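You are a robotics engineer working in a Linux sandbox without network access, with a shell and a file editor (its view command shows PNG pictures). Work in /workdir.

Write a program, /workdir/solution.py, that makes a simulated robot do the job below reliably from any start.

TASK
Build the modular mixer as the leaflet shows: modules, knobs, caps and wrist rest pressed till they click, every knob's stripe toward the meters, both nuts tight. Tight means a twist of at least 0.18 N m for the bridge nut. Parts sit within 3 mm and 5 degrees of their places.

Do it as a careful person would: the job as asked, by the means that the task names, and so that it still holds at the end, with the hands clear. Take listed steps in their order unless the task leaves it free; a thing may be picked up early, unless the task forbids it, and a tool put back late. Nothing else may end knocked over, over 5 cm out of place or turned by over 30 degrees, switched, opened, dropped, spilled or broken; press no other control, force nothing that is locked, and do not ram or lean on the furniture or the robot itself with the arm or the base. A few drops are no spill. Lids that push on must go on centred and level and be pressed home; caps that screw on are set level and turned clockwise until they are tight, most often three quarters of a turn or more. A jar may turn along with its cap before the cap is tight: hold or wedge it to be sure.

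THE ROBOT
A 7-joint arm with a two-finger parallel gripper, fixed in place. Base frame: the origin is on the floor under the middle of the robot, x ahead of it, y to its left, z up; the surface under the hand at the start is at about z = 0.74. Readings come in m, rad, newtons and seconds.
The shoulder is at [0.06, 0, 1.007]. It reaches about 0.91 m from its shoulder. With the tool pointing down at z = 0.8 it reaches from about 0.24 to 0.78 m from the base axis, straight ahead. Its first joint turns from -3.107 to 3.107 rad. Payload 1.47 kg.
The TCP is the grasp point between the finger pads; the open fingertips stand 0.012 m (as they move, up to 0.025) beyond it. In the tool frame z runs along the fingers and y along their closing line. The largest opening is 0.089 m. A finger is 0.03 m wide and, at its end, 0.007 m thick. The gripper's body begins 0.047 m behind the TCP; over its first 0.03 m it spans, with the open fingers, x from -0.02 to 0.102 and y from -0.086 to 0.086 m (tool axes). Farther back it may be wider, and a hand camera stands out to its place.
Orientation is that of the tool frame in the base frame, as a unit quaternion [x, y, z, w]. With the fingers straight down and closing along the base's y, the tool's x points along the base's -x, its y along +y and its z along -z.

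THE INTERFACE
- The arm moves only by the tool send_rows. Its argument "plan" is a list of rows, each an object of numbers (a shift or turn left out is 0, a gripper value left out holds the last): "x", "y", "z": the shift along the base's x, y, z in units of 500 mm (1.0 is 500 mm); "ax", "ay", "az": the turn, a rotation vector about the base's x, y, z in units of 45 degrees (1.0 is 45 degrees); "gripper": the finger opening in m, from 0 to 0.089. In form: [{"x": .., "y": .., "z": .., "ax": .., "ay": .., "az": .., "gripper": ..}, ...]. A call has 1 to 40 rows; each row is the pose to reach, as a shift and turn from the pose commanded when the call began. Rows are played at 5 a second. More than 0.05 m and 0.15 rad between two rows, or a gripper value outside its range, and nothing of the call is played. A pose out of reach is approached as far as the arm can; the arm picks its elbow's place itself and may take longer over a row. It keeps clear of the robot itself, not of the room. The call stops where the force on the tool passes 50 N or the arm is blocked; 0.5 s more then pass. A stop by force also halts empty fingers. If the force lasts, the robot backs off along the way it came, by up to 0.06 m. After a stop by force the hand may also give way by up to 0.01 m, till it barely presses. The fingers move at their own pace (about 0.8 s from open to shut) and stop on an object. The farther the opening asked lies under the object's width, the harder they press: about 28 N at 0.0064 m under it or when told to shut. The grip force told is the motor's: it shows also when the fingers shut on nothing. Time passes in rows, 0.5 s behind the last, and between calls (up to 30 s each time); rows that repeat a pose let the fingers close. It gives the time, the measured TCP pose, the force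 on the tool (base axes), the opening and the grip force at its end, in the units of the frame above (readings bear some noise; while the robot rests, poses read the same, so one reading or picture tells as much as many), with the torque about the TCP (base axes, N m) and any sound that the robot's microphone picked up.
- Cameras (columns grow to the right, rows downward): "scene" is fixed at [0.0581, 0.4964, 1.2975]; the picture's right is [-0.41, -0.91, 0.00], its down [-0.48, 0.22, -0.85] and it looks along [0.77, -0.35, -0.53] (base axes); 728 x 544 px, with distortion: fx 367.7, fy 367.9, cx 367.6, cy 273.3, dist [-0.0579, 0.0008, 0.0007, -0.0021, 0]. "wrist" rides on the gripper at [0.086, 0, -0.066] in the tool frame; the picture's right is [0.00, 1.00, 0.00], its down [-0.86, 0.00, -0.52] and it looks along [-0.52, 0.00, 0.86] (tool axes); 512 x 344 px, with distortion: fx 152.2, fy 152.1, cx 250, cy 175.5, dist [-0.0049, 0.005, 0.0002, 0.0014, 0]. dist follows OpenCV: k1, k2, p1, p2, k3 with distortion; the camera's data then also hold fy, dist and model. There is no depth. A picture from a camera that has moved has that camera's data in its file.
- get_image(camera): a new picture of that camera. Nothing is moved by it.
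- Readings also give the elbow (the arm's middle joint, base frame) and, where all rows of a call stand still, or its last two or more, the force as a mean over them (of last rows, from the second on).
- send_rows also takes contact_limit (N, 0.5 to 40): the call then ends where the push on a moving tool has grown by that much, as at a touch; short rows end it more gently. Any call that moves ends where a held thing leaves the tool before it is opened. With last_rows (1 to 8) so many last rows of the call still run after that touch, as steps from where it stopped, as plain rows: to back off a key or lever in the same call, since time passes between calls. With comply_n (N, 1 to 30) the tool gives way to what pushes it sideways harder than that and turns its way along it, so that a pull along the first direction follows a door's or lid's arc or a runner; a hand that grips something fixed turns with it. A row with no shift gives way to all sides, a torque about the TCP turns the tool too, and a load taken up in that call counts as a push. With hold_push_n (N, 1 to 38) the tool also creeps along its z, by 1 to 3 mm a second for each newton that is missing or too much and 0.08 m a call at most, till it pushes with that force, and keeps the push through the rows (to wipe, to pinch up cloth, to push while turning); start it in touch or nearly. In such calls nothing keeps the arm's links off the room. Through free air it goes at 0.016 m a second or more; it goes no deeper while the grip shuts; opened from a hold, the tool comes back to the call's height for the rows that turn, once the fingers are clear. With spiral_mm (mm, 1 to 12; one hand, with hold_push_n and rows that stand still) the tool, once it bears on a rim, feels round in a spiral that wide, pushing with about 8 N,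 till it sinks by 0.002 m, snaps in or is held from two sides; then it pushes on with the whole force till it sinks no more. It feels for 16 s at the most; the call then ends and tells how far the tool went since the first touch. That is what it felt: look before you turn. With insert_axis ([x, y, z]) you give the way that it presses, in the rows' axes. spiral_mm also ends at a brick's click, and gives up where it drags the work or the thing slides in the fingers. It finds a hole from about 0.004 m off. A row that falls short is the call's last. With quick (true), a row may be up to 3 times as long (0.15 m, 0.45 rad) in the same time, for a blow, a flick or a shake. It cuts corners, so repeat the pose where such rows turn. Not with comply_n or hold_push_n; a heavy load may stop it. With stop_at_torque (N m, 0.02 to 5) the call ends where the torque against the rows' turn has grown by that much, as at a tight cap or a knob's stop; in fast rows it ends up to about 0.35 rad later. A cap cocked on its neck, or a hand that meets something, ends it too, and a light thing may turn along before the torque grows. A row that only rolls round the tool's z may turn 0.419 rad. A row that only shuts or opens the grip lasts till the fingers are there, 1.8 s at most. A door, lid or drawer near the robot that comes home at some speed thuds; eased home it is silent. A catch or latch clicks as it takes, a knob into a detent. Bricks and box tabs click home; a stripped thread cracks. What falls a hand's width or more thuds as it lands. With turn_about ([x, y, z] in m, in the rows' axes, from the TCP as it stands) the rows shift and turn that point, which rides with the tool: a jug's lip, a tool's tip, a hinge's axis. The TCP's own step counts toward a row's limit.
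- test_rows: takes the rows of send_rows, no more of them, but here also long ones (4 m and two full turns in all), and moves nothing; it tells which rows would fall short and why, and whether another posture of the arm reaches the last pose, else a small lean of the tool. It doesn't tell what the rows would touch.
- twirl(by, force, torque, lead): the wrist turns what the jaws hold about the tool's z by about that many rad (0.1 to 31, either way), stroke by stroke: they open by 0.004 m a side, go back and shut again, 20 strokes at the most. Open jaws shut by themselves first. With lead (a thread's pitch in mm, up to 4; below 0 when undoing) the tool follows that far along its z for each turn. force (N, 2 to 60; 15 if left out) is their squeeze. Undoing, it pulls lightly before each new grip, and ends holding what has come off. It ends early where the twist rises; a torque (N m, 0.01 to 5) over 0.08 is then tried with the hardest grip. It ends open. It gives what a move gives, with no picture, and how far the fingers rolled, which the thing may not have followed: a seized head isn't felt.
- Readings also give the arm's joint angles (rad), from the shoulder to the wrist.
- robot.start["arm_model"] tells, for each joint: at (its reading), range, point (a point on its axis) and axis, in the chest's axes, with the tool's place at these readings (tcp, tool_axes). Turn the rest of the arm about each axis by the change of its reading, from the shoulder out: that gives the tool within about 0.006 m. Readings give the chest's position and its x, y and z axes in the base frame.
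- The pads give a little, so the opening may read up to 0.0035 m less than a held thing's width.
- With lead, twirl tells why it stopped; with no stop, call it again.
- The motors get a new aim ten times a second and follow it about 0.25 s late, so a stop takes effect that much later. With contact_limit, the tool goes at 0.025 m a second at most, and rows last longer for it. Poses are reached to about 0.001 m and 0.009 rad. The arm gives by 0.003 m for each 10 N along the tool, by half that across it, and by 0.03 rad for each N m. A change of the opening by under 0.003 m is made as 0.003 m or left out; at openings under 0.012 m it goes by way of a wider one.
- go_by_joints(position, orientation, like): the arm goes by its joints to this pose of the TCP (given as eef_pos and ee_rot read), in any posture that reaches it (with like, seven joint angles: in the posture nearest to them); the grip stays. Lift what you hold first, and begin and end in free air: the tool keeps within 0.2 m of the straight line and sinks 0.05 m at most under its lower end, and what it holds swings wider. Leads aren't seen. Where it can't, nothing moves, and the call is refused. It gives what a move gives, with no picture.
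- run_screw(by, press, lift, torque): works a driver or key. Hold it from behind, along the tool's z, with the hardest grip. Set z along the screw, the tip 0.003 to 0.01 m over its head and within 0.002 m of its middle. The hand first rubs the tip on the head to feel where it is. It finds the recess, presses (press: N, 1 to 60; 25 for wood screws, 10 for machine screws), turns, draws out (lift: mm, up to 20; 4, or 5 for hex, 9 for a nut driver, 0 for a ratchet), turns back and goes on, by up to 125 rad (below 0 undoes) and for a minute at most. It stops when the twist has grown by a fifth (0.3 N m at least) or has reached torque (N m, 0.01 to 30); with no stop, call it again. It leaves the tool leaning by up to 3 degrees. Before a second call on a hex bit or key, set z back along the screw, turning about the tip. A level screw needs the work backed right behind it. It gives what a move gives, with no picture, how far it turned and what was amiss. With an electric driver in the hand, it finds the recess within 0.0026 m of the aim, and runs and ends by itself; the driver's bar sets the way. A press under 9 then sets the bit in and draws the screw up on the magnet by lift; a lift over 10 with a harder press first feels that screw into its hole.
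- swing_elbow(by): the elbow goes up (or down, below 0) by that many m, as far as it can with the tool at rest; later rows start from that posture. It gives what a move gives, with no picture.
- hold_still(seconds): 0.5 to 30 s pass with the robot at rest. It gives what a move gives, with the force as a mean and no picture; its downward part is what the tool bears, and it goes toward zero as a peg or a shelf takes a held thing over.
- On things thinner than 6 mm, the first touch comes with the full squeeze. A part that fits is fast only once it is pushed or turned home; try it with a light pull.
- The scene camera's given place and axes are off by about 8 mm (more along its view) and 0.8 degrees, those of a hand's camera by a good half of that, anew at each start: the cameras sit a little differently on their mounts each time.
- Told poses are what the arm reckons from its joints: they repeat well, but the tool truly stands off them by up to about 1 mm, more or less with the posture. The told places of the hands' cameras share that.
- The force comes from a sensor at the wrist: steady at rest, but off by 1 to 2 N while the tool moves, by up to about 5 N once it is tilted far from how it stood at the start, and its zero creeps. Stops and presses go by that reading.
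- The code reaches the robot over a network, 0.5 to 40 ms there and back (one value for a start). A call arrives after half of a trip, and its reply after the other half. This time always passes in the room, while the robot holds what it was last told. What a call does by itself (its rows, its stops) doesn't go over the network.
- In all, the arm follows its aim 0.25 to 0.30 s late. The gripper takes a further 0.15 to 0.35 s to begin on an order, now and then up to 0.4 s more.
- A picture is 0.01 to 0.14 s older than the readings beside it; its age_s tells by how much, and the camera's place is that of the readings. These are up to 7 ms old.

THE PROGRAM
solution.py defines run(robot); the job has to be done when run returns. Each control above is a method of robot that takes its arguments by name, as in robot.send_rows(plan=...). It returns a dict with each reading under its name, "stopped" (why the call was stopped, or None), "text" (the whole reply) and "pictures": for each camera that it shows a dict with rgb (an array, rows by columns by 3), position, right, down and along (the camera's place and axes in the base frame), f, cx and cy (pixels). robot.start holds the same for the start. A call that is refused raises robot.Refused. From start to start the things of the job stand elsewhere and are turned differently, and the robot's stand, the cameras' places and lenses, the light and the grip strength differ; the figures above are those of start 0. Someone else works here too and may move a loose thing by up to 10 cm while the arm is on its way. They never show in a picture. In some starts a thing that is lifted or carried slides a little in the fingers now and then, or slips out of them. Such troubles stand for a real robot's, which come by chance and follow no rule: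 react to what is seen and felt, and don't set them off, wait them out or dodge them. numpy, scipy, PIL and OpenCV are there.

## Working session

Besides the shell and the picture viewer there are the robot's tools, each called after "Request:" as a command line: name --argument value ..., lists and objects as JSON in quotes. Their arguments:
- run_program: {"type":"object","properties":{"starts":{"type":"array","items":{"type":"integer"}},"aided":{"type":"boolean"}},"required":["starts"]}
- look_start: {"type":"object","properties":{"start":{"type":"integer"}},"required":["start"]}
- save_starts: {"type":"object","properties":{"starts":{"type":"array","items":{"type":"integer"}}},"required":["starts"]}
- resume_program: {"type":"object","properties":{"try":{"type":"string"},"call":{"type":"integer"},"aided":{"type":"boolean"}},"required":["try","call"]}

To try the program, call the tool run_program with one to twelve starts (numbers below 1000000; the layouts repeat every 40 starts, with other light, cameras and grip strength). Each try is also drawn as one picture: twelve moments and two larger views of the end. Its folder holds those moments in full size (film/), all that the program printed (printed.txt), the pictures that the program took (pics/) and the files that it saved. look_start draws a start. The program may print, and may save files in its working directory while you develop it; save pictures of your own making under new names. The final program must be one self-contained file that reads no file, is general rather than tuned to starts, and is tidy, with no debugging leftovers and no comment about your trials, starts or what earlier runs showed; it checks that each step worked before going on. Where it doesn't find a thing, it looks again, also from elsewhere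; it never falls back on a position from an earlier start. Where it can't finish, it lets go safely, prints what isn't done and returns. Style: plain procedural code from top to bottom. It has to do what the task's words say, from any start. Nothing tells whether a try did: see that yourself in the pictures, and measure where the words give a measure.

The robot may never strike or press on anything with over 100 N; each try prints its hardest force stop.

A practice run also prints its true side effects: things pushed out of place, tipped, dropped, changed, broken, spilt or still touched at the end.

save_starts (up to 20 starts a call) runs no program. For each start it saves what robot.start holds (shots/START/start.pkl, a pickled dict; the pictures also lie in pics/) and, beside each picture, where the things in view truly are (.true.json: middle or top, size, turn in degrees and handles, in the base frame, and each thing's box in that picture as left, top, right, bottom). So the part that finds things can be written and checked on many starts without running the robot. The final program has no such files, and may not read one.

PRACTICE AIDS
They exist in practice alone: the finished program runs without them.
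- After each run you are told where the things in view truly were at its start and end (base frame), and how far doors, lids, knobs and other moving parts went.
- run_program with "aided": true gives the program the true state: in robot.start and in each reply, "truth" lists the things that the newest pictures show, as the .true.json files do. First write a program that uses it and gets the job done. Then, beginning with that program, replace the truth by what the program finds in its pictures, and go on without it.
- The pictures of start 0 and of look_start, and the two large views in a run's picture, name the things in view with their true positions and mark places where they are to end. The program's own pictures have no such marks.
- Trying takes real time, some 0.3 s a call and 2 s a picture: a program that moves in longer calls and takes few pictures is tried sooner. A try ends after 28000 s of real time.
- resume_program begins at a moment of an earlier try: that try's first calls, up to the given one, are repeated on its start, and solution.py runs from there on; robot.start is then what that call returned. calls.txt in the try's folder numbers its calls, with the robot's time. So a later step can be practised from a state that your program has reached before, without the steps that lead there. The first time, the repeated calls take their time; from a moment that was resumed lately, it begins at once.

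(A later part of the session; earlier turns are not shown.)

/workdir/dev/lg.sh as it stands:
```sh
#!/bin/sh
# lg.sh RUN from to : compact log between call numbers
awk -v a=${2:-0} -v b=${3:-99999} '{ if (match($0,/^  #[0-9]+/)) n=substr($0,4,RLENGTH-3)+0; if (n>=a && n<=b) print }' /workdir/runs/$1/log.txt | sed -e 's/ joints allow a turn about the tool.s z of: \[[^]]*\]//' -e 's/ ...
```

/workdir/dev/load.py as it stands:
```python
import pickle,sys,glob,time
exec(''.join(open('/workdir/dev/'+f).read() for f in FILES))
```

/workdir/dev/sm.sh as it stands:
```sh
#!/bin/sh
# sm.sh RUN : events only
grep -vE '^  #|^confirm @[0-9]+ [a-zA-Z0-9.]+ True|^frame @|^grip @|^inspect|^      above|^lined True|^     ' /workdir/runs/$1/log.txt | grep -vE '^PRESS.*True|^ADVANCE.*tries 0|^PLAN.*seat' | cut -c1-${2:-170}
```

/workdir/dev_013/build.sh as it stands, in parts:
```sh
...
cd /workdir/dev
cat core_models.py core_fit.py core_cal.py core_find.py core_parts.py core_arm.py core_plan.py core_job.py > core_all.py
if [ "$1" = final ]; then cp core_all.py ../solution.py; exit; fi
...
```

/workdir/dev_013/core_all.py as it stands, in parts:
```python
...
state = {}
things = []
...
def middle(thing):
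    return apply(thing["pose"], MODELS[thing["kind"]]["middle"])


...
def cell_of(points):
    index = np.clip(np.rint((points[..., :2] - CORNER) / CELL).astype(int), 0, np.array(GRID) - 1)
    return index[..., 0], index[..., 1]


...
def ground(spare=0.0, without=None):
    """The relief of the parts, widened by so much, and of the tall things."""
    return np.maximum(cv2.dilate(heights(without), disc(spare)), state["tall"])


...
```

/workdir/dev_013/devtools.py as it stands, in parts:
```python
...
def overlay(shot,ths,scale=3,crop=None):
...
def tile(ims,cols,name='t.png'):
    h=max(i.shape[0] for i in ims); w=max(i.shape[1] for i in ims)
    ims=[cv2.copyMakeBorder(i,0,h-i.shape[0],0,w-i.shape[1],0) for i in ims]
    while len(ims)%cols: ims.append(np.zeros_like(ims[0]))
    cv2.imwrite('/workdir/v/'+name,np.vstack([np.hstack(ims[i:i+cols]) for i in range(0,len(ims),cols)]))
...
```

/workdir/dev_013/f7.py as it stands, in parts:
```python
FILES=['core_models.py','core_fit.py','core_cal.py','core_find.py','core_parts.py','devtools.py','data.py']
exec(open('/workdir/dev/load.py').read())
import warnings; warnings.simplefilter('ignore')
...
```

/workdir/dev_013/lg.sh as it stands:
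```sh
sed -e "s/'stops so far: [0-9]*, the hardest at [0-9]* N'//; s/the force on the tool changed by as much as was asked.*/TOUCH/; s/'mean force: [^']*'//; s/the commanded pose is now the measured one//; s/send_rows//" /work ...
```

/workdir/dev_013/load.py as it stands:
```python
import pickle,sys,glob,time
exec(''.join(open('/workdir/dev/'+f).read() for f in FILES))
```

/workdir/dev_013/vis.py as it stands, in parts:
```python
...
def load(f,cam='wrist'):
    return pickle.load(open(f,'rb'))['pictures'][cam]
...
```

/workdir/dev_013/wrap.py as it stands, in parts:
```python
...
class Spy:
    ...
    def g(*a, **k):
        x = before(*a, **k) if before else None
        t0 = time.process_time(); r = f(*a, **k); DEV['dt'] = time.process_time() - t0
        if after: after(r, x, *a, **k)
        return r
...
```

```bash
cd /workdir && cat > dev/sn.py <<'E'
FILES=['core_all.py','devtools.py']
exec(open('/workdir/dev/load.py').read())
import zlib
def snaps(run):
    out={}
    with open('/workdir/runs/%s/snaps.pkl'%run,'rb') as f:
        while True:
            try: d=pickle.load(f)
            except EOFError: break
            out[d['n']]=d
    return out
def shot_of(d):
    s=dict(d['shot']); s['rgb']=np.float32(cv2.imdecode(d['png'],1)); s.pop('tint',None); return s
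def restore(d):
    import copy
    things[:]=copy.deepcopy(d['things']); state['mount']=d['mount']
    if d['table'] is not None: state['table']=d['table']
    return shot_of(d)
def ck(run,n):
    f=max((g for g in glob.glob('/workdir/runs/%s/ck*.z'%run) if int(g[-6:-2])<=n),default=None) or min(glob.glob('/workdir/runs/%s/ck*.z'%run))
    d=pickle.loads(zlib.decompress(open(f,'rb').read())); state.update(d['state']); things[:]=d['things']; return f
def pic(d,scale=2,marks=True):
    s=restore(d); im=overlay(s,things if marks else [],scale); cv2.putText(im,str(d['n']),(5,20),0,0.7,(0,255,255),2); return im
if __name__=='__main__' and len(sys.argv)>2 and sys.argv[0].endswith('sn.py'):
    ims=[]; S={}
    sc=float(sys.argv[1])
    for a in sys.argv[2:]:
        if '_' in a: S=snaps(a); continue
        n=min(S,key=lambda k:abs(k-int(a.rstrip('r')))); ims.append(pic(S[n],sc,not a.endswith('r')))
    tile(ims,1 if len(ims)==1 else 2 if len(ims)<=4 or sc>1.1 else 3)
E
for s in 9 63; do echo == $s; dev/sm.sh 014_start$s 150 | head -34; done; echo == 1;  dev/sm.sh 014_start1 150 | grep -v "^ADV" | head -50
```

```text
== 9
FOUND 66s mount (-0.8 3.5 -1.2|0.3 -0.3 0.1) missing []
PLAN module2.None cost 1.64 w8 tilt 42 spin 1.3 land (448.0 392.0 739.8|-173.2 0.0 0.0) side [ 0.  0. -1.] 0.5s
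LOSE module2.None (453.5 400.5 783.2|175.7 -12.8 -23.8) call 74 by ['build', 'advance', 'put_down', 'still_held']
RECOVER ['module2.None'] call 76
FOUND 7s mount (-0.8 3.5 -1.2|0.3 -0.3 0.1) missing []
ADVANCE module2.None tries 1 call 82
PLAN module3.None cost 1.31 w37 tilt 3 spin -0.6 land (523.9 315.9 759.9|-82.1 -87.5 -0.0) side [-1.  0. -0.] 0.4s
PLAN module4.None cost 1.67 w8 tilt 49 spin 1.6 land (352.0 584.0 739.8|160.1 -0.0 0.0) side [ 0.  0. -1.] 0.4s
ADVANCE module4.None tries 1 call 140
LOSE module4.line (354.4 583.8 740.0|160.4 -0.3 0.1) call 144 by ['advance', 'pick', 'confirm']
confirm @144 module4.line False 0.39 None  
RECOVER ['module4.line'] call 144
FOUND 12s mount (-0.8 3.5 -1.2|0.3 -0.3 0.1) missing []
ADVANCE module4.line tries 2 call 150
LOSE module4.line (354.7 583.6 739.8|160.4 -0.0 0.0) call 154 by ['advance', 'pick', 'confirm']
confirm @154 module4.line False 0.38 None  
RECOVER ['module4.line'] call 154
FOUND 11s mount (-0.8 3.5 -1.2|0.3 -0.3 0.1) missing []
ADVANCE module4.line tries 3 call 160
LOSE module4.line (354.1 583.5 739.8|160.5 -0.0 0.0) call 164 by ['advance', 'pick', 'confirm']
confirm @164 module4.line False 0.40 None  
RECOVER ['module4.line'] call 164
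FOUND 11s mount (-0.8 3.5 -1.2|0.3 -0.3 0.1) missing []
ADVANCE module4.line tries 4 call 170
LOSE module4.line (354.3 583.5 739.8|160.2 -0.0 0.0) call 174 by ['advance', 'pick', 'confirm']
confirm @174 module4.line False 0.38 None  
RECOVER ['module4.line'] call 174
FOUND 11s mount (-0.8 3.5 -1.2|0.3 -0.3 0.1) missing []
ADVANCE module4.line tries 5 call 180
LOSE module4.line (354.6 583.5 739.8|160.4 -0.0 0.0) call 184 by ['advance', 'pick', 'confirm']
confirm @184 module4.line False 0.38 None  
RECOVER ['module4.line'] call 184
FOUND 11s mount (-0.8 3.5 -1.2|0.3 -0.3 0.1) missing []
ADVANCE module3.None tries 1 call 190
== 63
FOUND 155s mount (-0.3 2.6 8.9|0.3 -0.1 -0.7) missing ['module4.None', 'rest18.None']
RECOVER ['module4.None', 'rest18.None'] call 50
FOUND 120s mount (-0.3 2.6 8.9|0.3 -0.1 -0.7) missing ['module4.None', 'rest18.None']
RECOVER ['module4.None', 'rest18.None'] call 94
FOUND 135s mount (-0.3 2.6 8.9|0.3 -0.1 -0.7) missing ['rest18.None']
RECOVER ['rest18.None'] call 138
FOUND 51s mount (-0.3 2.6 8.9|0.3 -0.1 -0.7) missing ['rest18.None']
ADVANCE module1.master tries 1 call 180
RECOVER ['rest18.None'] call 182
FOUND 57s mount (-0.3 2.6 8.9|0.3 -0.1 -0.7) missing ['rest18.None']
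ADVANCE module3.mic tries 1 call 224
ADVANCE module1.master tries 2 call 246
LOSE module2.None (372.3 156.4 759.9|95.4 -87.5 -0.0) call 250 by ['advance', 'pick', 'confirm', 'notice']
RECOVER ['module2.None'] call 250
FOUND 7s mount (-0.3 2.6 8.9|0.3 -0.1 -0.7) missing []
ADVANCE module1.master tries 3 call 256
PLAN module2.None cost 1.30 w37 tilt 3 spin -0.3 land (349.3 180.2 759.9|95.5 -87.5 0.0) side [-1.  0. -0.] 0.7s
LOSE module2.None (373.0 156.6 759.9|95.4 -87.5 -0.0) call 282 by ['advance', 'pick', 'confirm', 'notice']
confirm @282 module2.None False 0.57 None  
RECOVER ['module2.None'] call 282
FOUND 7s mount (-0.3 2.6 8.9|0.3 -0.1 -0.7) missing []
ADVANCE module2.None tries 1 call 288
PLAN module2.None cost 1.30 w37 tilt 3 spin -0.3 land (349.3 180.2 759.9|95.5 -87.5 -0.0) side [-1.  0. -0.] 0.6s
LOSE module2.None (372.8 156.9 759.9|95.5 -87.5 0.0) call 292 by ['advance', 'pick', 'confirm', 'notice']
confirm @292 module2.None False 0.55 None  
RECOVER ['module2.None'] call 292
FOUND 7s mount (-0.3 2.6 8.9|0.3 -0.1 -0.7) missing []
ADVANCE module2.None tries 2 call 298
PLAN module2.None cost 1.30 w37 tilt 3 spin -0.3 land (349.3 180.2 759.9|95.5 -87.5 -0.0) side [-1.  0. -0.] 0.6s
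LOSE module2.None (372.5 156.8 759.9|95.6 -87.5 0.0) call 302 by ['advance', 'pick', 'confirm', 'notice']
confirm @302 module2.None False 0.53 None  
RECOVER ['module2.None'] call 302
FOUND 7s mount (-0.3 2.6 8.9|0.3 -0.1 -0.7) missing []
ADVANCE module2.None tries 3 call 308
== 1
FOUND 5s mount (-3.7 -0.6 10.2|-0.0 -0.2 0.0) missing []
PLAN module4.None cost 1.32 w37 tilt 3 spin -1.0 land (475.3 363.9 759.9|-83.2 -87.5 -0.0) side [-1.  0. -0.] 0.7s
PLAN module4.None cost 1.76 w8 tilt 35 spin 0.8 land (472.0 368.0 739.8|-83.1 -0.0 -0.0) side [ 0.  0. -1.] 0.4s
PRESS module4.line False 
PRESS module4.line False 
LOSE knob6.red (446.8 -86.5 806.1|-119.1 -0.3 0.1) call 250 by ['advance', 'mount', 'line_up', 'still_held']
lined False 
RECOVER ['knob6.red'] call 252
FOUND 1s mount (-3.7 -0.6 10.2|-0.0 -0.2 0.0) missing []
PLAN none knob7.red
LOSE knob6.red (423.8 -122.2 740.0|86.1 -0.0 0.0) call 331 by ['advance', 'inspect', 'confirm']
confirm @331 knob6.red False 0.41 None  
RECOVER ['knob6.red'] call 331
FOUND 1s mount (-3.7 -0.6 10.2|-0.0 -0.2 0.0) missing []
LOSE knob6.red (424.1 -120.5 740.0|-72.2 0.0 -0.0) call 339 by ['advance', 'inspect', 'confirm']
confirm @339 knob6.red False 0.43 None  
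RECOVER ['knob6.red'] call 339
FOUND 1s mount (-3.7 -0.6 10.2|-0.0 -0.2 0.0) missing []
LOSE knob6.red (424.5 -121.1 740.0|-66.6 -0.0 0.0) call 347 by ['advance', 'inspect', 'confirm']
confirm @347 knob6.red False 0.44 None  
RECOVER ['knob6.red'] call 347
FOUND 1s mount (-3.7 -0.6 10.2|-0.0 -0.2 0.0) missing []
PLAN knob6.red cost 1.33 w19 tilt 30 spin -2.7 land (419.8 -136.7 744.4|-80.2 0.0 -28.0) side [ 0.  0. -1.] 0.5s
PLAN none knob7.red
LOSE knob6.red (416.6 -139.1 740.0|-3.3 -0.0 0.0) call 376 by ['advance', 'inspect', 'confirm']
confirm @376 knob6.red False -0.11 None  
RECOVER ['knob6.red'] call 376
FOUND 1s mount (-3.7 -0.6 10.2|-0.0 -0.2 0.0) missing []
PLAN none knob7.red
PLAN none knob7.red
PLAN none knob7.red
PLAN none knob7.red
PLAN none knob6.red
PLAN none knob7.red
PLAN none knob6.red
PLAN none knob7.red
PLAN none knob6.red
PLAN none knob7.red
PLAN none knob6.red
PLAN none knob7.red
PLAN none knob6.red
PLAN none knob7.red
PLAN none knob6.red
PLAN none knob7.red
PLAN none knob6.red
PLAN none knob7.red
PLAN none knob6.red
PLAN none knob7.red
LOSE nut20.gold (631.2 -84.2 824.0|15.5 0.3 -0.3) call 589 by ['advance', 'mount', 'line_up', 'still_held']
lined False 
```

```bash
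cd /workdir && python3 dev/sn.py 1.25 014_start9 142 144 014_start63 250 282 014_start1 331 376
```

```text
(no output)
```

View /workdir/v/t.png

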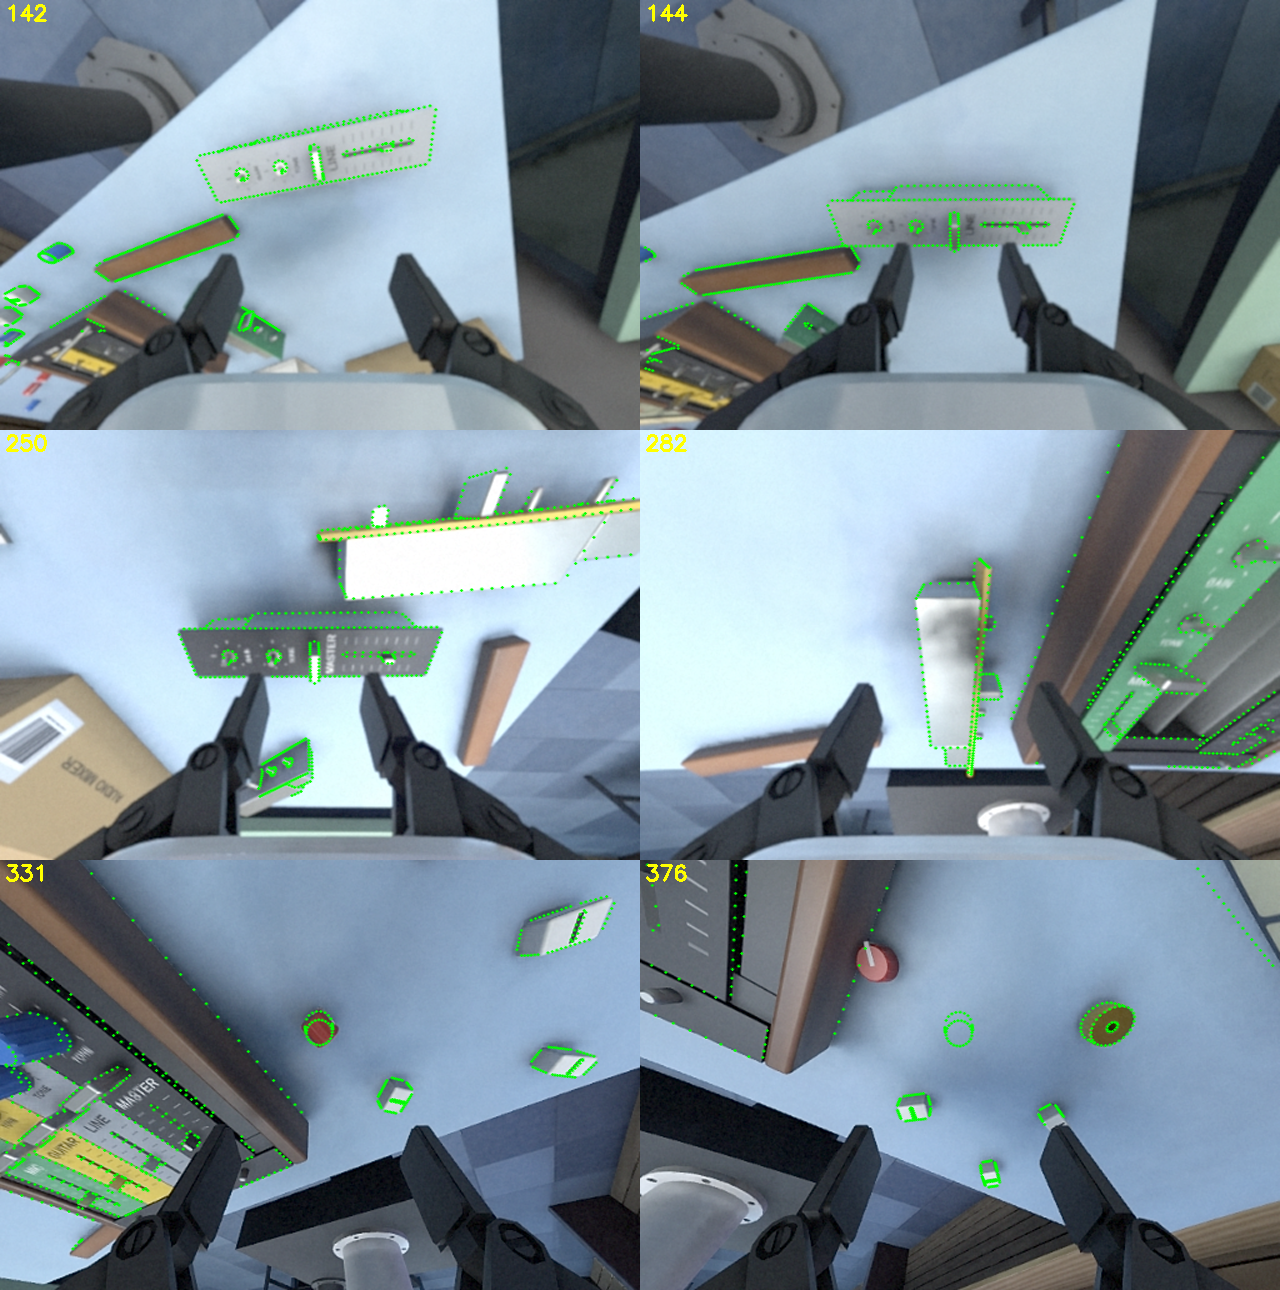

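```bash
cd /workdir && cat > dev/rel.py <<'E'
exec(open('/workdir/dev/sn.py').read())
ims=[]
for a in sys.argv[1:]:
    run,n=a.split(':'); ck(run,int(n)); g=ground()
    im=cv2.applyColorMap(np.uint8(np.clip(np.sqrt(g/0.3),0,1)*255),cv2.COLORMAP_JET); im[~state['top']&(g==0)]=0
    im=im[::-1,::-1][30:570,50:850].copy(); cv2.putText(im,a,(5,20),0,0.7,(255,255,255),2)
    for t in things:
        if t['pose'] is not None and 'seat' not in t and t['kind']!='frame':
            i,j=cell_of(middle(t)); cv2.putText(im,t['kind'][0]+str([k for k,u in enumerate(things) if u is t][0]),(int(999-j-50+6),int(649-i-30)),0,0.45,(255,255,255),1)
    ims.append(cv2.resize(im,None,fx=0.8,fy=0.8,interpolation=cv2.INTER_AREA))
tile(ims,2)
E
python3 dev/rel.py 014_start1:380 014_start2:520 014_start94:440 014_start35:100 014_start71:150 014_start63:180; for s in 2 94 35 71; do echo == $s;  dev/sm.sh 014_start$s 150 | grep -E "none" | uniq -c | head -3; done
```

```text
== 2
== 94
     14 PLAN none cap15.white
== 35
     14 PLAN none module4.None
== 71
     14 PLAN none module4.None
```

View /workdir/v/t.png

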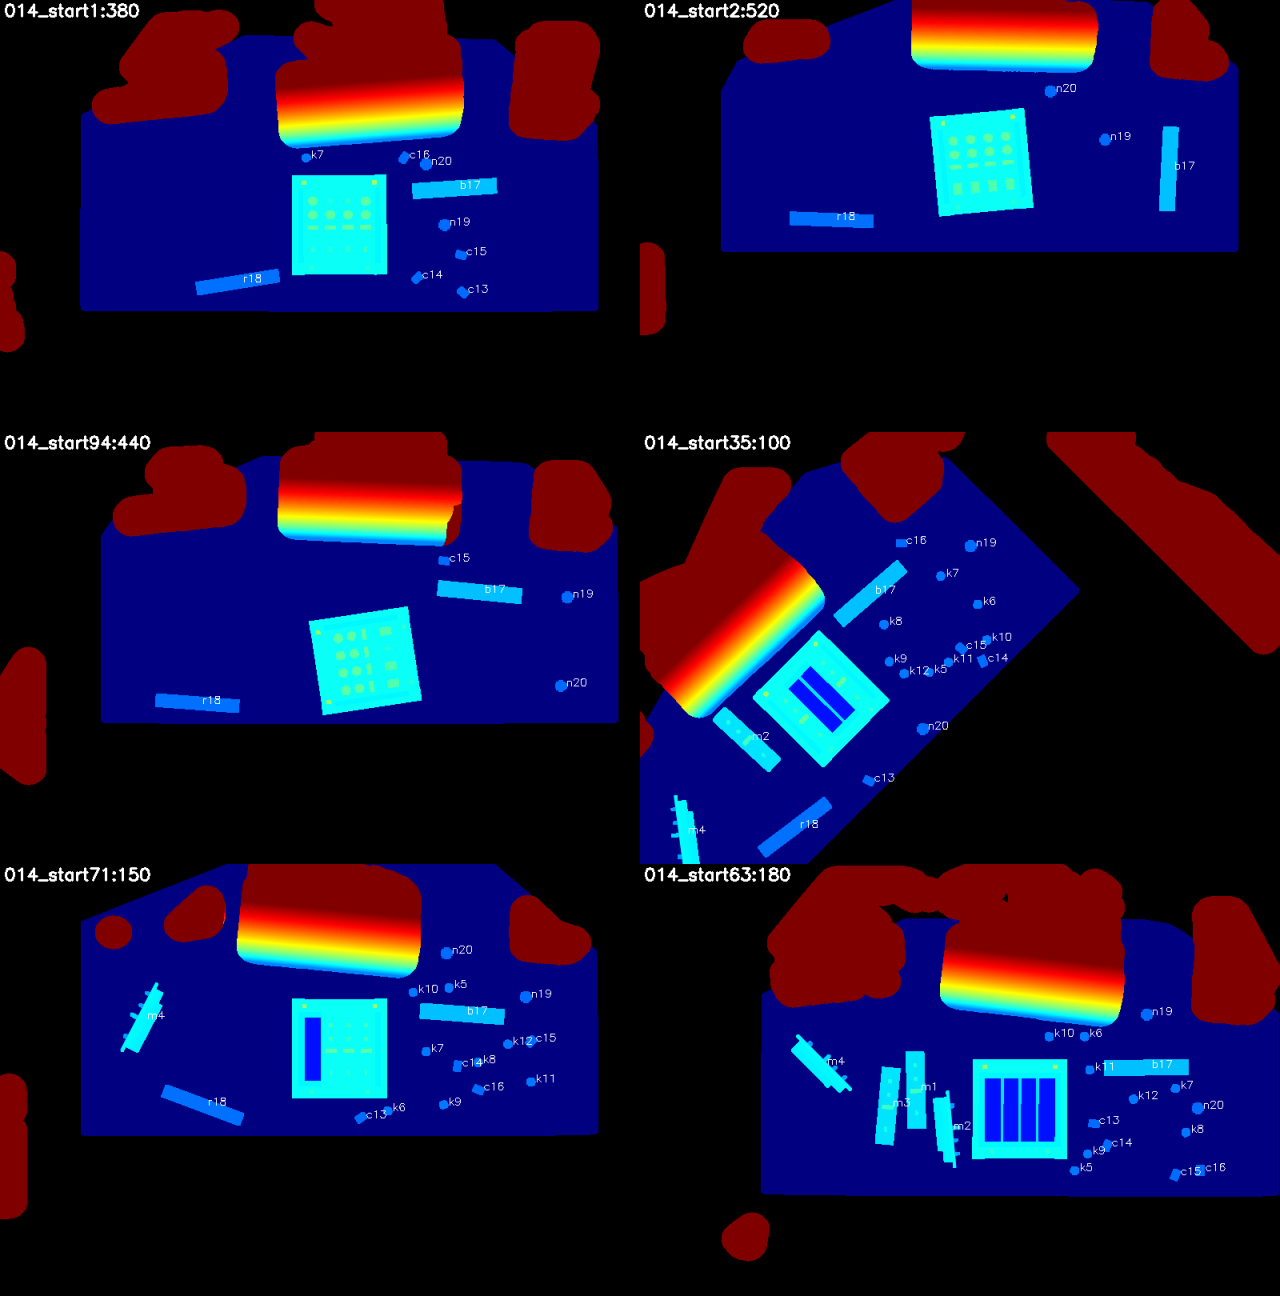

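```bash
cd /workdir && dev/lg.sh 014_start94 455 492 190 | grep -v "^#[0-9]* 2 t"; echo ==19; dev/lg.sh 014_start19 536 560 190| grep -v "^#[0-9]* 2 t"; echo ==2; dev/lg.sh 014_start2 478 497 170| grep -v "^#[0-9]* 2 t"
```

```text
#455 30 t863 p[451.4 87.1 872.8] F[-0.3 0.7 -2.7] Tz0.01 w36.0 g28
frame @456 0.73 (0.2 1.3 -0.0|-0.1 -0.0 -0.0) ERR[0.0 1.8 -0.5|0.5] tilt 0 mixe
grip @456 bridge17.None 0.51 change (9.9 1.8 0.1|0.1 -0.2 -1.9) ERR[9.2 0.9 3.5|0.1] tilt 1 mete
frame @458 0.73 (-0.1 0.1 -0.0|0.1 -0.0 -0.0) ERR[-0.1 1.9 -0.5|0.7] tilt 0 mixe
grip @458 bridge17.None 0.54 change (-0.0 0.6 0.0|-0.0 -0.2 -1.3) ERR[9.2 1.0 3.4|-0.4] tilt 2 mete
lined True (-0.2 0.4 44.8|-0.0 0.0 -0.2)
#463 25{cl3} t869 p[441.3 87.6 866.4] F[0.3 0.1 -2.5] Tz0.02 w36.0 g28 stopped in row 2: TOUCH
above 44.0
#464 6{hp8} t871 p[442.5 87.6 865.9] F[0.5 0.4 3.6] Tz0.05 w36.0 g28
above 43.5
#465 6{hp8, 'spiral_mm': 3} t888 p[439.8 87.5 865.6] F[0.3 -1.6 7.1] Tz0.28 w36.0 g28 the tool went since the first touch: [-0.0027, 0.0, -0.0006]
above 43.3
PRESS bridge17.None False 
#466 4 t889 p[439.9 88.7 872.6] F[0.0 0.6 -2.9] Tz0.01 w36.0 g27
frame @468 0.72 (0.0 0.1 -0.0|0.0 -0.0 -0.0) ERR[-0.0 2.0 -0.5|0.7] tilt 0 mixe
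grip @468 bridge17.None 0.61 change (-5.9 -0.5 0.3|0.3 0.8 0.7) ERR[3.4 -0.0 2.3|-0.5] tilt 3 mete
frame @470 0.68 (-0.4 -0.2 -0.0|-0.0 -0.0 -0.0) ERR[-0.4 1.7 -0.5|0.6] tilt 0 mixe
grip @470 bridge17.None 0.60 change (-0.1 -0.4 0.2|0.0 -0.1 0.8) ERR[3.0 0.3 1.8|-0.3] tilt 3 mete
lined True (0.2 -0.4 44.5|0.1 0.1 0.1)
#475 25{cl3} t896 p[448.5 87.7 866.4] F[0.0 0.0 -2.6] Tz0.02 w36.0 g28 stopped in row 3: TOUCH
above 43.6
#476 6{hp8} t898 p[448.8 88.3 865.5] F[-0.3 1.0 4.2] Tz0.09 w36.0 g28
above 42.7
#477 6{hp8, 'spiral_mm': 3} t905 p[449.1 85.5 832.0] F[1.3 0.5 -3.0] Tz0.02 w36.0 g28 the tool went since the first touch: [0.0003, -0.0028, -0.0333] stopped in row 6: it sank and bears agai
above 9.9
PRESS bridge17.None False 
#478 13 t908 p[448.9 85.5 876.4] F[0.3 -0.1 -2.6] Tz0.01 w36.0 g28
frame @480 0.72 (0.6 -0.1 -0.0|-0.0 -0.0 -0.0) ERR[0.2 1.7 -0.5|0.6] tilt 0 mixe
grip @480 bridge17.None 0.61 change (-1.4 -0.9 0.5|-0.1 -2.9 1.3) ERR[2.6 0.3 1.3|-0.2] tilt 4 mete
lined True (0.2 -0.3 43.9|0.1 -0.2 -0.2)
#485 25{cl3} t914 p[448.1 87.8 865.7] F[0.2 0.3 -2.3] Tz0.01 w36.0 g28 stopped in row 3: TOUCH
above 42.5
#486 6{hp8} t916 p[448.7 87.9 860.8] F[-0.6 0.6 3.0] Tz0.10 w36.0 g28
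above 37.7
#487 6{hp8, 'spiral_mm': 3} t918 p[449.0 87.6 855.6] F[2.5 1.2 -2.3] Tz-0.03 w36.0 g28 the tool went since the first touch: [0.0002, -0.0003, -0.005] stopped in row 6: it sank and bears agai
above 32.5
PRESS bridge17.None False 
#488 7 t920 p[445.3 85.4 866.3] F[3.0 -2.1 -20.2] Tz0.27 w36.0 g28
#489 13 t923 p[452.1 172.5 821.2] F[-2.7 -13.0 24.2] Tz0.87 w42.8 g28
LOSE bridge17.None (456.3 173.5 783.0|10.4 -0.3 0.2) call 489 by ['advance', 'mount', 'put_aside', 'put_down', 'still_held']
#490 3 t926 p[452.3 169.8 825.0] F[0.3 0.1 -0.1] Tz0.02 w48.0 g0
#491 3 t927 p[448.0 177.1 853.5] F[0.2 0.2 0.3] Tz0.02 w48.0 g0
RECOVER ['bridge17.None'] call 491
#492 18 t931 p[452.1 218.1 900.8] F[0.4 0.1 0.0] Tz0.03 w88.8 g0
==19
#536 7{cl6} t990 p[597.0 -262.8 778.0] F[-0.4 0.0 -0.2] Tz0.00 w47.6 g0
#537 3 t992 p[597.0 -262.9 778.1] F[-0.6 0.1 -0.1] Tz0.01 w36.0 g28
#538 26 t998 p[617.6 97.3 874.1] F[-0.2 0.0 -2.5] Tz-0.01 w36.0 g28
frame @539 0.68 (0.6 1.2 -0.0|0.0 -0.0 -0.0) ERR[-0.3 1.2 -0.5|0.0] tilt 0 mixe
grip @539 bridge17.None 0.81 change (-0.2 0.5 0.5|0.1 -0.0 -1.1) ERR[-0.0 -0.6 -0.4|-0.3] tilt 1 mete
lined True (-0.2 -0.1 45.2|0.2 0.1 -0.6)
#544 25{cl3} t1003 p[618.1 98.6 863.7] F[-0.3 0.0 -2.1] Tz-0.01 w36.0 g28 stopped in row 5: TOUCH
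above 40.2
#545 6{hp8} t1005 p[618.9 99.0 863.4] F[-0.2 -0.3 4.1] Tz-0.01 w36.0 g28
above 39.9
#546 6{hp8, 'spiral_mm': 3} t1008 p[615.9 97.5 855.2] F[-0.1 -0.3 -1.9] Tz-0.03 w36.0 g28 the tool went since the first touch: [-0.0031, -0.0013, -0.0082] stopped in row 6: it sank and bears
above 31.7
PRESS bridge17.None False 
#547 7 t1010 p[616.0 97.9 878.5] F[-0.2 0.1 -3.1] Tz0.00 w36.0 g28
frame @549 0.65 (0.0 0.2 -0.0|-0.0 -0.0 -0.0) ERR[-0.3 1.4 -0.5|0.0] tilt 0 mixe
grip @549 bridge17.None 0.80 change (1.1 -0.0 -0.5|-0.0 3.8 0.1) ERR[0.1 -0.8 -0.1|-0.2] tilt 4 mete
lined True (-0.8 -0.2 44.8|-0.2 0.2 0.4)
#554 25{cl3} t1016 p[618.3 98.5 863.0] F[-0.3 -0.2 -2.9] Tz-0.01 w36.0 g28 stopped in row 5: TOUCH
above 39.8
#555 6{hp8} t1018 p[619.7 98.5 863.0] F[-0.2 0.3 2.8] Tz0.00 w36.0 g27
above 39.8
#556 6{hp8, 'spiral_mm': 3} t1023 p[620.7 96.9 830.1] F[1.4 0.6 -3.8] Tz-0.01 w36.0 g27 the tool went since the first touch: [0.001, -0.0017, -0.0329] stopped in row 6: it sank and bears aga
above 7.1
PRESS bridge17.None False 
#557 13 t1026 p[620.9 96.8 877.1] F[-0.2 0.2 -3.0] Tz-0.01 w36.0 g28
frame @559 0.64 (0.1 -0.1 -0.0|-0.1 -0.0 -0.0) ERR[-0.2 1.3 -0.5|-0.1] tilt 0 mixe
grip @559 bridge17.None 0.79 change (0.0 -0.0 -0.2|-0.0 0.5 0.1) ERR[-0.3 -0.3 -0.5|0.0] tilt 1 mete
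==2
#478 3 t892 p[575.6 17.7 814.4] F[-0.4 -0.3 -0.1] Tz0.02 w25.2 g0
#479 4 t893 p[575.9 17.3 848.9] F[-0.5 -0.5 -0.2] Tz0.02 w25.2 g0
ADVANCE bridge17.None tries 0 call 479
#480 26 t900 p[584.3 -381.5 854.9] F[-0.3 -0.5 -0.1] Tz0.01 w88.8 g0 out of reach, approached as far as the arm can: row 23 (row 23: joint 1 at its end (1 is at the shoul
confirm @481 bridge17.None True 0.94 (616.7 -423.3 740.0|177.2 -0.0 0.0) moved 0.2 ERR[-1.3 -0.3 -0.0|0.2] tilt 0 mete
inspect bridge17.None (616.7 -423.3 740.0|177.2 -0.0 0.0) ERR[-1.3 -0.3 -0.0|0.2] tilt 0 mete
PLAN bridge17.None cost 0.31 w36 tilt 0 spin 0.6 seat (0.0 103.2 45.0|0.0 0.0 0.0) 0.2s
#482 10 t902 p[584.6 -381.3 855.1] F[-0.3 -0.4 -0.1] Tz0.01 w82.8 g0 out of reach, approached as far as the arm can: row 3 (row 3: joint 1 at its end (1 is at the shoulde
ADVANCE bridge17.None tries 1 call 482
#483 6 t903 p[584.5 -382.4 855.0] F[-0.3 -0.4 0.1] Tz0.02 w88.8 g0 out of reach, approached as far as the arm can: row 3 (row 3: joint 1 at its end (1 is at the shoulder)
confirm @484 bridge17.None True 0.94 (616.7 -423.3 740.0|177.2 -0.0 0.0) moved 0.0 ERR[-1.3 -0.3 -0.0|0.2] tilt 0 mete
inspect bridge17.None (616.7 -423.3 740.0|177.2 -0.0 0.0) ERR[-1.3 -0.3 -0.0|0.2] tilt 0 mete
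PLAN bridge17.None cost 0.31 w36 tilt 0 spin 0.6 seat (0.0 103.2 45.0|0.0 0.0 0.0) 0.2s
#485 9 t905 p[584.8 -382.1 855.2] F[-0.4 -0.4 0.0] Tz0.02 w82.8 g0 out of reach, approached as far as the arm can: row 3 (row 3: joint 1 at its end (1 is at the shoulder)
ADVANCE bridge17.None tries 2 call 485
#486 6 t907 p[584.8 -382.2 855.2] F[-0.2 -0.3 0.1] Tz0.02 w88.8 g0 out of reach, approached as far as the arm can: row 3 (row 3: joint 1 at its end (1 is at the shoulder)
confirm @487 bridge17.None True 0.93 (616.7 -423.3 740.0|177.2 0.0 0.0) moved 0.1 ERR[-1.3 -0.3 -0.0|0.2] tilt 0 mete
inspect bridge17.None (616.7 -423.3 740.0|177.2 0.0 0.0) ERR[-1.3 -0.3 -0.0|0.2] tilt 0 mete
PLAN bridge17.None cost 0.31 w36 tilt 0 spin 0.6 seat (0.0 103.2 45.0|0.0 0.0 0.0) 0.2s
#488 9 t909 p[585.5 -382.6 855.4] F[-0.3 -0.5 -0.2] Tz0.01 w82.8 g0 out of reach, approached as far as the arm can: row 3 (row 3: joint 1 at its end (1 is at the shoulder
ADVANCE bridge17.None tries 3 call 488
#489 6 t911 p[585.5 -382.6 855.4] F[-0.5 -0.5 -0.1] Tz0.01 w88.8 g0 out of reach, approached as far as the arm can: row 3 (row 3: joint 1 at its end (1 is at the shoulder
confirm @490 bridge17.None True 0.94 (616.7 -423.4 740.0|177.2 0.0 0.0) moved 0.1 ERR[-1.3 -0.4 -0.0|0.2] tilt 0 mete
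inspect bridge17.None (616.7 -423.4 740.0|177.2 0.0 0.0) ERR[-1.3 -0.4 -0.0|0.2] tilt 0 mete
PLAN bridge17.None cost 0.31 w36 tilt 0 spin 0.6 seat (0.0 103.2 45.0|0.0 0.0 0.0) 0.2s
#491 9 t913 p[585.3 -382.7 855.5] F[-0.2 -0.4 -0.2] Tz0.02 w82.8 g0 out of reach, approached as far as the arm can: row 3 (row 3: joint 1 at its end (1 is at the shoulder
ADVANCE bridge17.None tries 4 call 491
#492 6 t915 p[585.8 -383.1 855.6] F[-0.1 -0.6 -0.1] Tz0.02 w88.8 g0 out of reach, approached as far as the arm can: row 3 (row 3: joint 1 at its end (1 is at the shoulder
confirm @493 bridge17.None True 0.94 (616.7 -423.6 740.0|177.2 0.0 0.0) moved 0.2 ERR[-1.3 -0.6 -0.0|0.2] tilt 0 mete
inspect bridge17.None (616.7 -423.6 740.0|177.2 0.0 0.0) ERR[-1.3 -0.6 -0.0|0.2] tilt 0 mete
PLAN bridge17.None cost 0.31 w36 tilt 0 spin 0.6 seat (0.0 103.2 45.0|0.0 0.0 0.0) 0.2s
#494 9 t917 p[585.7 -383.1 855.6] F[-0.1 -0.8 -0.3] Tz0.03 w82.8 g0 out of reach, approached as far as the arm can: row 3 (row 3: joint 1 at its end (1 is at the shoulder
ADVANCE bridge17.None tries 5 call 494
#495 6 t919 p[585.7 -383.1 855.7] F[-0.1 -0.5 0.0] Tz0.02 w88.8 g0 out of reach, approached as far as the arm can: row 3 (row 3: joint 1 at its end (1 is at the shoulder)
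confirm @496 bridge17.None True 0.94 (616.9 -423.1 740.0|177.2 0.0 0.0) moved 0.5 ERR[-1.1 -0.1 -0.0|0.2] tilt 0 mete
inspect bridge17.None (616.9 -423.1 740.0|177.2 0.0 0.0) ERR[-1.1 -0.1 -0.0|0.2] tilt 0 mete
PLAN bridge17.None cost 0.31 w36 tilt 0 spin 0.6 seat (0.0 103.2 45.0|0.0 0.0 0.0) 0.2s
#497 9 t921 p[586.2 -384.1 855.7] F[-0.3 -0.5 0.0] Tz0.02 w82.8 g0 out of reach, approached as far as the arm can: row 3 (row 3: joint 1 at its end (1 is at the shoulder)
ADVANCE bridge17.None tries 6 call 497
```

```bash
cd /workdir && python3 - <<'E'
import re,glob
for f in sorted(glob.glob('runs/01[34]_start*/log.txt')):
    L=open(f).read().split('\n'); fresh=False; n=0
    for i,l in enumerate(L):
        if l.startswith('ADVANCE'): fresh=True
        m=re.match(r'grip @(\d+) (\S+) (\S+) change \((.*?)\)(.*)',l)
        if m and fresh:
            fresh=False; v=[float(x) for x in re.split('[ |]',m[4])]; n+=1
            if max(map(abs,v[:3]))>1.9 or max(map(abs,v[4:]))>4.5 or abs(v[3])>7 or float(m[3])<0.55: print(f[5:-8],l[5:130])
        if 'left the tool' in l or (l.startswith('LOSE') and 'still_held' in l and 'left the tool' not in L[i-1]): print(f[5:-8],'   ',re.sub(r' j7.*\]','',L[i-1] if l.startswith('LOSE') else l)[:130].strip(),'|',(l if l.startswith('LOSE') else L[i+1])[5:50])
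E
```

```text
013_start6     #205 17 t394 p[639.0 -47.1 832.2] F[0.4 0.1 -0.1] Tz0.00 w0.0 g23 stopped in row 6: the held thing left the tool; | knob8.red (639.7 -47.0 795.7|-34.7 0.2 0.0) c
013_start6 @387 knob8.red 0.84 change (-0.3 0.1 0.4|-17.2 1.5 -0.9) ERR[0.7 -0.1 -0.5|0.1] tilt 0 push
013_start6 @534 rest18.None 0.74 change (-0.1 0.3 2.0|0.3 0.8 0.1) 
014_start0     #100 3 t208 p[654.4 472.4 810.2] F[0.7 -0.2 -0.6] Tz0.04 w0.0 g23 | module3.mic (656.2 479.9 739.8|-84.1 0.4 0.2)
014_start0 @121 module4.line 0.51 change (-1.3 -0.4 -0.0|0.4 -1.1 0.3) ERR[-0.8 -0.5 -0.3|-0.2] tilt 0 line
014_start0 @418 knob6.red 0.74 change (-2.2 0.4 -0.2|0.1 1.8 -0.3) ERR[1.3 3.2 -2.0|0.1] tilt 2 push
014_start1 @143 module4.line 0.50 change (3.1 -0.6 0.3|-0.2 0.2 -0.3) ERR[-1.2 3.9 7.4|0.4] tilt 0 line
014_start1     #250 21 t468 p[448.0 -87.2 835.4] F[-0.5 0.0 0.3] Tz0.00 w0.0 g23 stopped in row 7: the held thing left the tool; | knob6.red (446.8 -86.5 806.1|-119.1 -0.3 0.1)
014_start1 @368 knob6.red 0.82 change (0.6 -0.1 0.9|4.8 -61.3 172.0) ERR[-2.1 0.0 -1.3|-105.3] tilt 28 push
014_start1 @453 cap14.white 0.84 change (-1.1 -0.9 -0.7|-0.3 -5.4 -0.2) 
014_start1 @478 cap15.white 0.80 change (-1.4 -0.9 -0.5|-0.0 -6.2 -0.1) ERR[-1.1 2.0 -0.3|-180.0] tilt 0 fade
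014_start1     #589 21 t1325 p[632.0 -84.5 854.6] F[-0.5 0.2 -0.3] Tz-0.02 w0.0 g23 stopped in row 7: the held thing left the tool; | nut20.gold (631.2 -84.2 824.0|15.5 0.3 -0.3) 
014_start2 @138 module4.None 0.48 change (-6.9 0.8 1.7|-0.3 -4.6 -0.3) ERR[-5.5 -4.5 4.0|14.0] tilt 87 line
014_start3 @273 knob8.red 0.70 change (-0.1 0.4 -0.0|9.6 -5.3 -1.5) ERR[-0.6 1.1 -0.3|-8.8] tilt 0 push
014_start35 @77 module3.mic 0.49 change (5.5 -0.0 -0.4|0.3 3.6 0.2) ERR[-1.1 1.7 4.4|-0.2] tilt 0 micr
014_start35 @1014 knob6.red 0.89 change (-0.2 0.4 0.3|16.1 0.5 -0.3) ERR[0.7 -0.2 -0.8|0.9] tilt 0 push
014_start35     #1065 20 t1778 p[412.9 281.0 826.7] F[-0.1 -0.1 -0.2] Tz-0.01 w0.0 g23 stopped in row 6: the held thing left the tool; | knob10.blue (413.5 280.7 797.5|-44.2 -0.2 -0.
014_start35     #3183 19 t5062 p[162.9 473.0 833.6] F[0.3 0.3 -0.1] Tz0.00 w0.0 g20 stopped in row 8: the held thing left the tool; | rest18.None (163.2 472.1 805.0|-49.4 0.5 -0.1
014_start35 @3204 rest18.None 0.73 change (-0.2 0.3 -2.1|0.2 1.0 0.1) 
014_start35     #3533 14 t5673 p[165.0 389.0 820.5] F[0.1 0.3 -0.1] Tz0.01 w0.0 g22 stopped in row 5: the held thing left the tool; | rest18.None (165.8 388.7 808.8|-46.2 1.0 -179
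014_start63 @644 knob6.red 0.73 change (-1.0 0.6 0.5|-9.8 1.3 -1.0) ERR[-0.2 -1.7 -0.8|2.6] tilt 0 push
014_start63 @1080 knob6.red 0.70 change (-1.4 0.4 0.9|-8.9 -0.3 -0.9) ERR[-0.3 -1.2 -1.3|-0.3] tilt 0 push
014_start63     #1179 14 t2735 p[576.6 -50.6 825.8] F[1.0 0.0 0.1] Tz0.01 w0.0 g23 stopped in row 7: the held thing left the tool; | knob6.red (576.3 -50.5 797.0|-64.4 -0.2 0.0) 
014_start63 @1252 knob6.red 0.72 change (-0.1 -0.1 0.4|0.0 2.0 157.6) ERR[-1.2 -2.3 -0.6|-0.8] tilt 89 push
014_start63 @1531 knob6.red 0.71 change (1.1 0.6 0.3|0.4 2.2 -160.2) ERR[-0.8 -0.8 -0.4|1.7] tilt 88 push
014_start63 @1623 cap13.white 0.63 change (3.1 -0.7 0.1|-0.0 0.9 0.4) ERR[3.5 0.3 2.4|179.9] tilt 0 fade
014_start63 @1645 cap14.white 0.73 change (2.1 -0.4 0.2|0.4 1.4 0.0) 
014_start63 @1715 cap16.white 0.66 change (-0.1 -0.4 -1.0|0.9 -6.4 -0.2) 
014_start63 @2066 cap14.white 0.71 change (2.4 0.5 -0.3|0.6 5.9 -0.1) 
014_start63 @2168 cap14.white 0.62 change (-0.6 0.6 -0.6|0.3 -6.4 -0.1) 
014_start63 @2367 cap14.white 0.58 change (-0.6 -0.3 -0.5|0.9 -5.5 -0.5) 
014_start63 @2567 cap14.white 0.72 change (1.7 -0.2 -0.0|-0.6 5.3 0.3) 
014_start63 @2667 cap14.white 0.64 change (1.9 -1.7 0.3|-0.4 6.4 0.1) 
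014_start71 @2394 cap14.white 0.77 change (-1.4 0.6 -0.7|0.3 -6.0 0.1) 
014_start71 @2820 cap16.white 0.84 change (-0.7 0.7 -0.2|0.2 -4.7 0.0) ERR[-0.3 -1.2 0.3|0.1] tilt 1 fade
014_start9     #74 27 t218 p[451.7 375.5 849.8] F[0.1 -0.1 0.0] Tz0.00 w0.0 g23 stopped in row 19: the held thing left the tool; | module2.None (453.5 400.5 783.2|175.7 -12.8 -
014_start9 @136 module4.None 0.52 change (0.1 -0.0 -0.3|-0.0 -0.0 0.4) ERR[0.3 0.7 0.2|-0.1] tilt 1 line
014_start9 @416 knob6.red 0.66 change (-0.9 -0.0 0.1|-0.4 -5.7 0.4) ERR[0.2 -0.2 -0.2|2.1] tilt 0 push
014_start9 @1241 knob5.red 0.62 change (0.0 -0.2 -0.0|-18.3 -5.0 1.7) ERR[-0.4 1.2 0.2|18.7] tilt 0 push
014_start9 @1437 knob5.red 0.46 change (-0.1 1.8 0.0|-11.8 0.8 -0.4) ERR[1.7 1.9 -0.1|16.0] tilt 0 push
014_start9 @1477 knob6.red 0.65 change (-1.2 0.3 0.1|-0.8 -5.0 0.3) ERR[0.3 0.5 0.1|3.6] tilt 0 push
014_start9 @1525 knob8.red 0.65 change (-1.2 -0.0 0.3|-11.8 -5.0 0.9) ERR[0.9 -0.2 -0.3|16.9] tilt 0 push
014_start9 @1718 knob8.red 0.69 change (-1.1 -0.0 0.2|-11.9 -5.1 1.2) ERR[0.2 0.0 0.3|17.6] tilt 0 push
014_start9 @1813 knob5.red 0.63 change (0.8 -0.1 0.2|-13.8 -1.2 -0.1) ERR[1.1 1.6 0.2|14.1] tilt 0 push
014_start9 @1913 knob8.red 0.65 change (0.3 0.2 0.7|7.4 5.4 0.7) ERR[0.4 0.2 -0.3|0.8] tilt 1 push
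014_start9 @2129 knob8.red 0.64 change (-1.0 -0.0 0.0|-0.5 -6.4 0.0) ERR[0.3 -0.1 -0.0|1.8] tilt 0 push
014_start9 @2178 knob9.blue 0.65 change (-0.1 -0.1 0.1|-13.9 -4.7 1.1) ERR[0.3 0.6 0.3|14.2] tilt 0 push
014_start9 @2277 knob8.red 0.70 change (-1.6 0.2 0.2|-0.1 -5.8 -0.3) ERR[1.1 0.4 -0.9|0.4] tilt 0 push
014_start9 @2564 knob8.red 0.65 change (-2.6 0.5 -0.4|-7.5 -5.0 1.2) ERR[2.6 -0.2 -1.8|8.4] tilt 0 push
014_start94     #204 3 t415 p[489.2 -287.8 769.4] F[-0.6 0.5 -0.5] Tz0.01 w0.0 g23 | knob7.red (488.8 -286.8 740.0|-166.6 0.0 0.0)
014_start94 @363 cap14.white 0.78 change (2.6 -0.7 0.1|0.1 1.8 -0.3) 
014_start94 @456 bridge17.None 0.51 change (9.9 1.8 0.1|0.1 -0.2 -1.9) ERR[9.2 0.9 3.5|0.1] tilt 1 mete
014_start94     #489 13 t923 p[452.1 172.5 821.2] F[-2.7 -13.0 24.2] Tz0.87 w42.8 g28 | bridge17.None (456.3 173.5 783.0|10.4 -0.3 0.
014_start94     #933 32 t2393 p[479.3 141.6 862.3] F[0.8 -0.4 1.1] Tz0.03 w0.0 g20 stopped in row 17: the held thing left the tool; | rest18.None (478.6 141.9 832.5|-133.2 0.1 -0.
```

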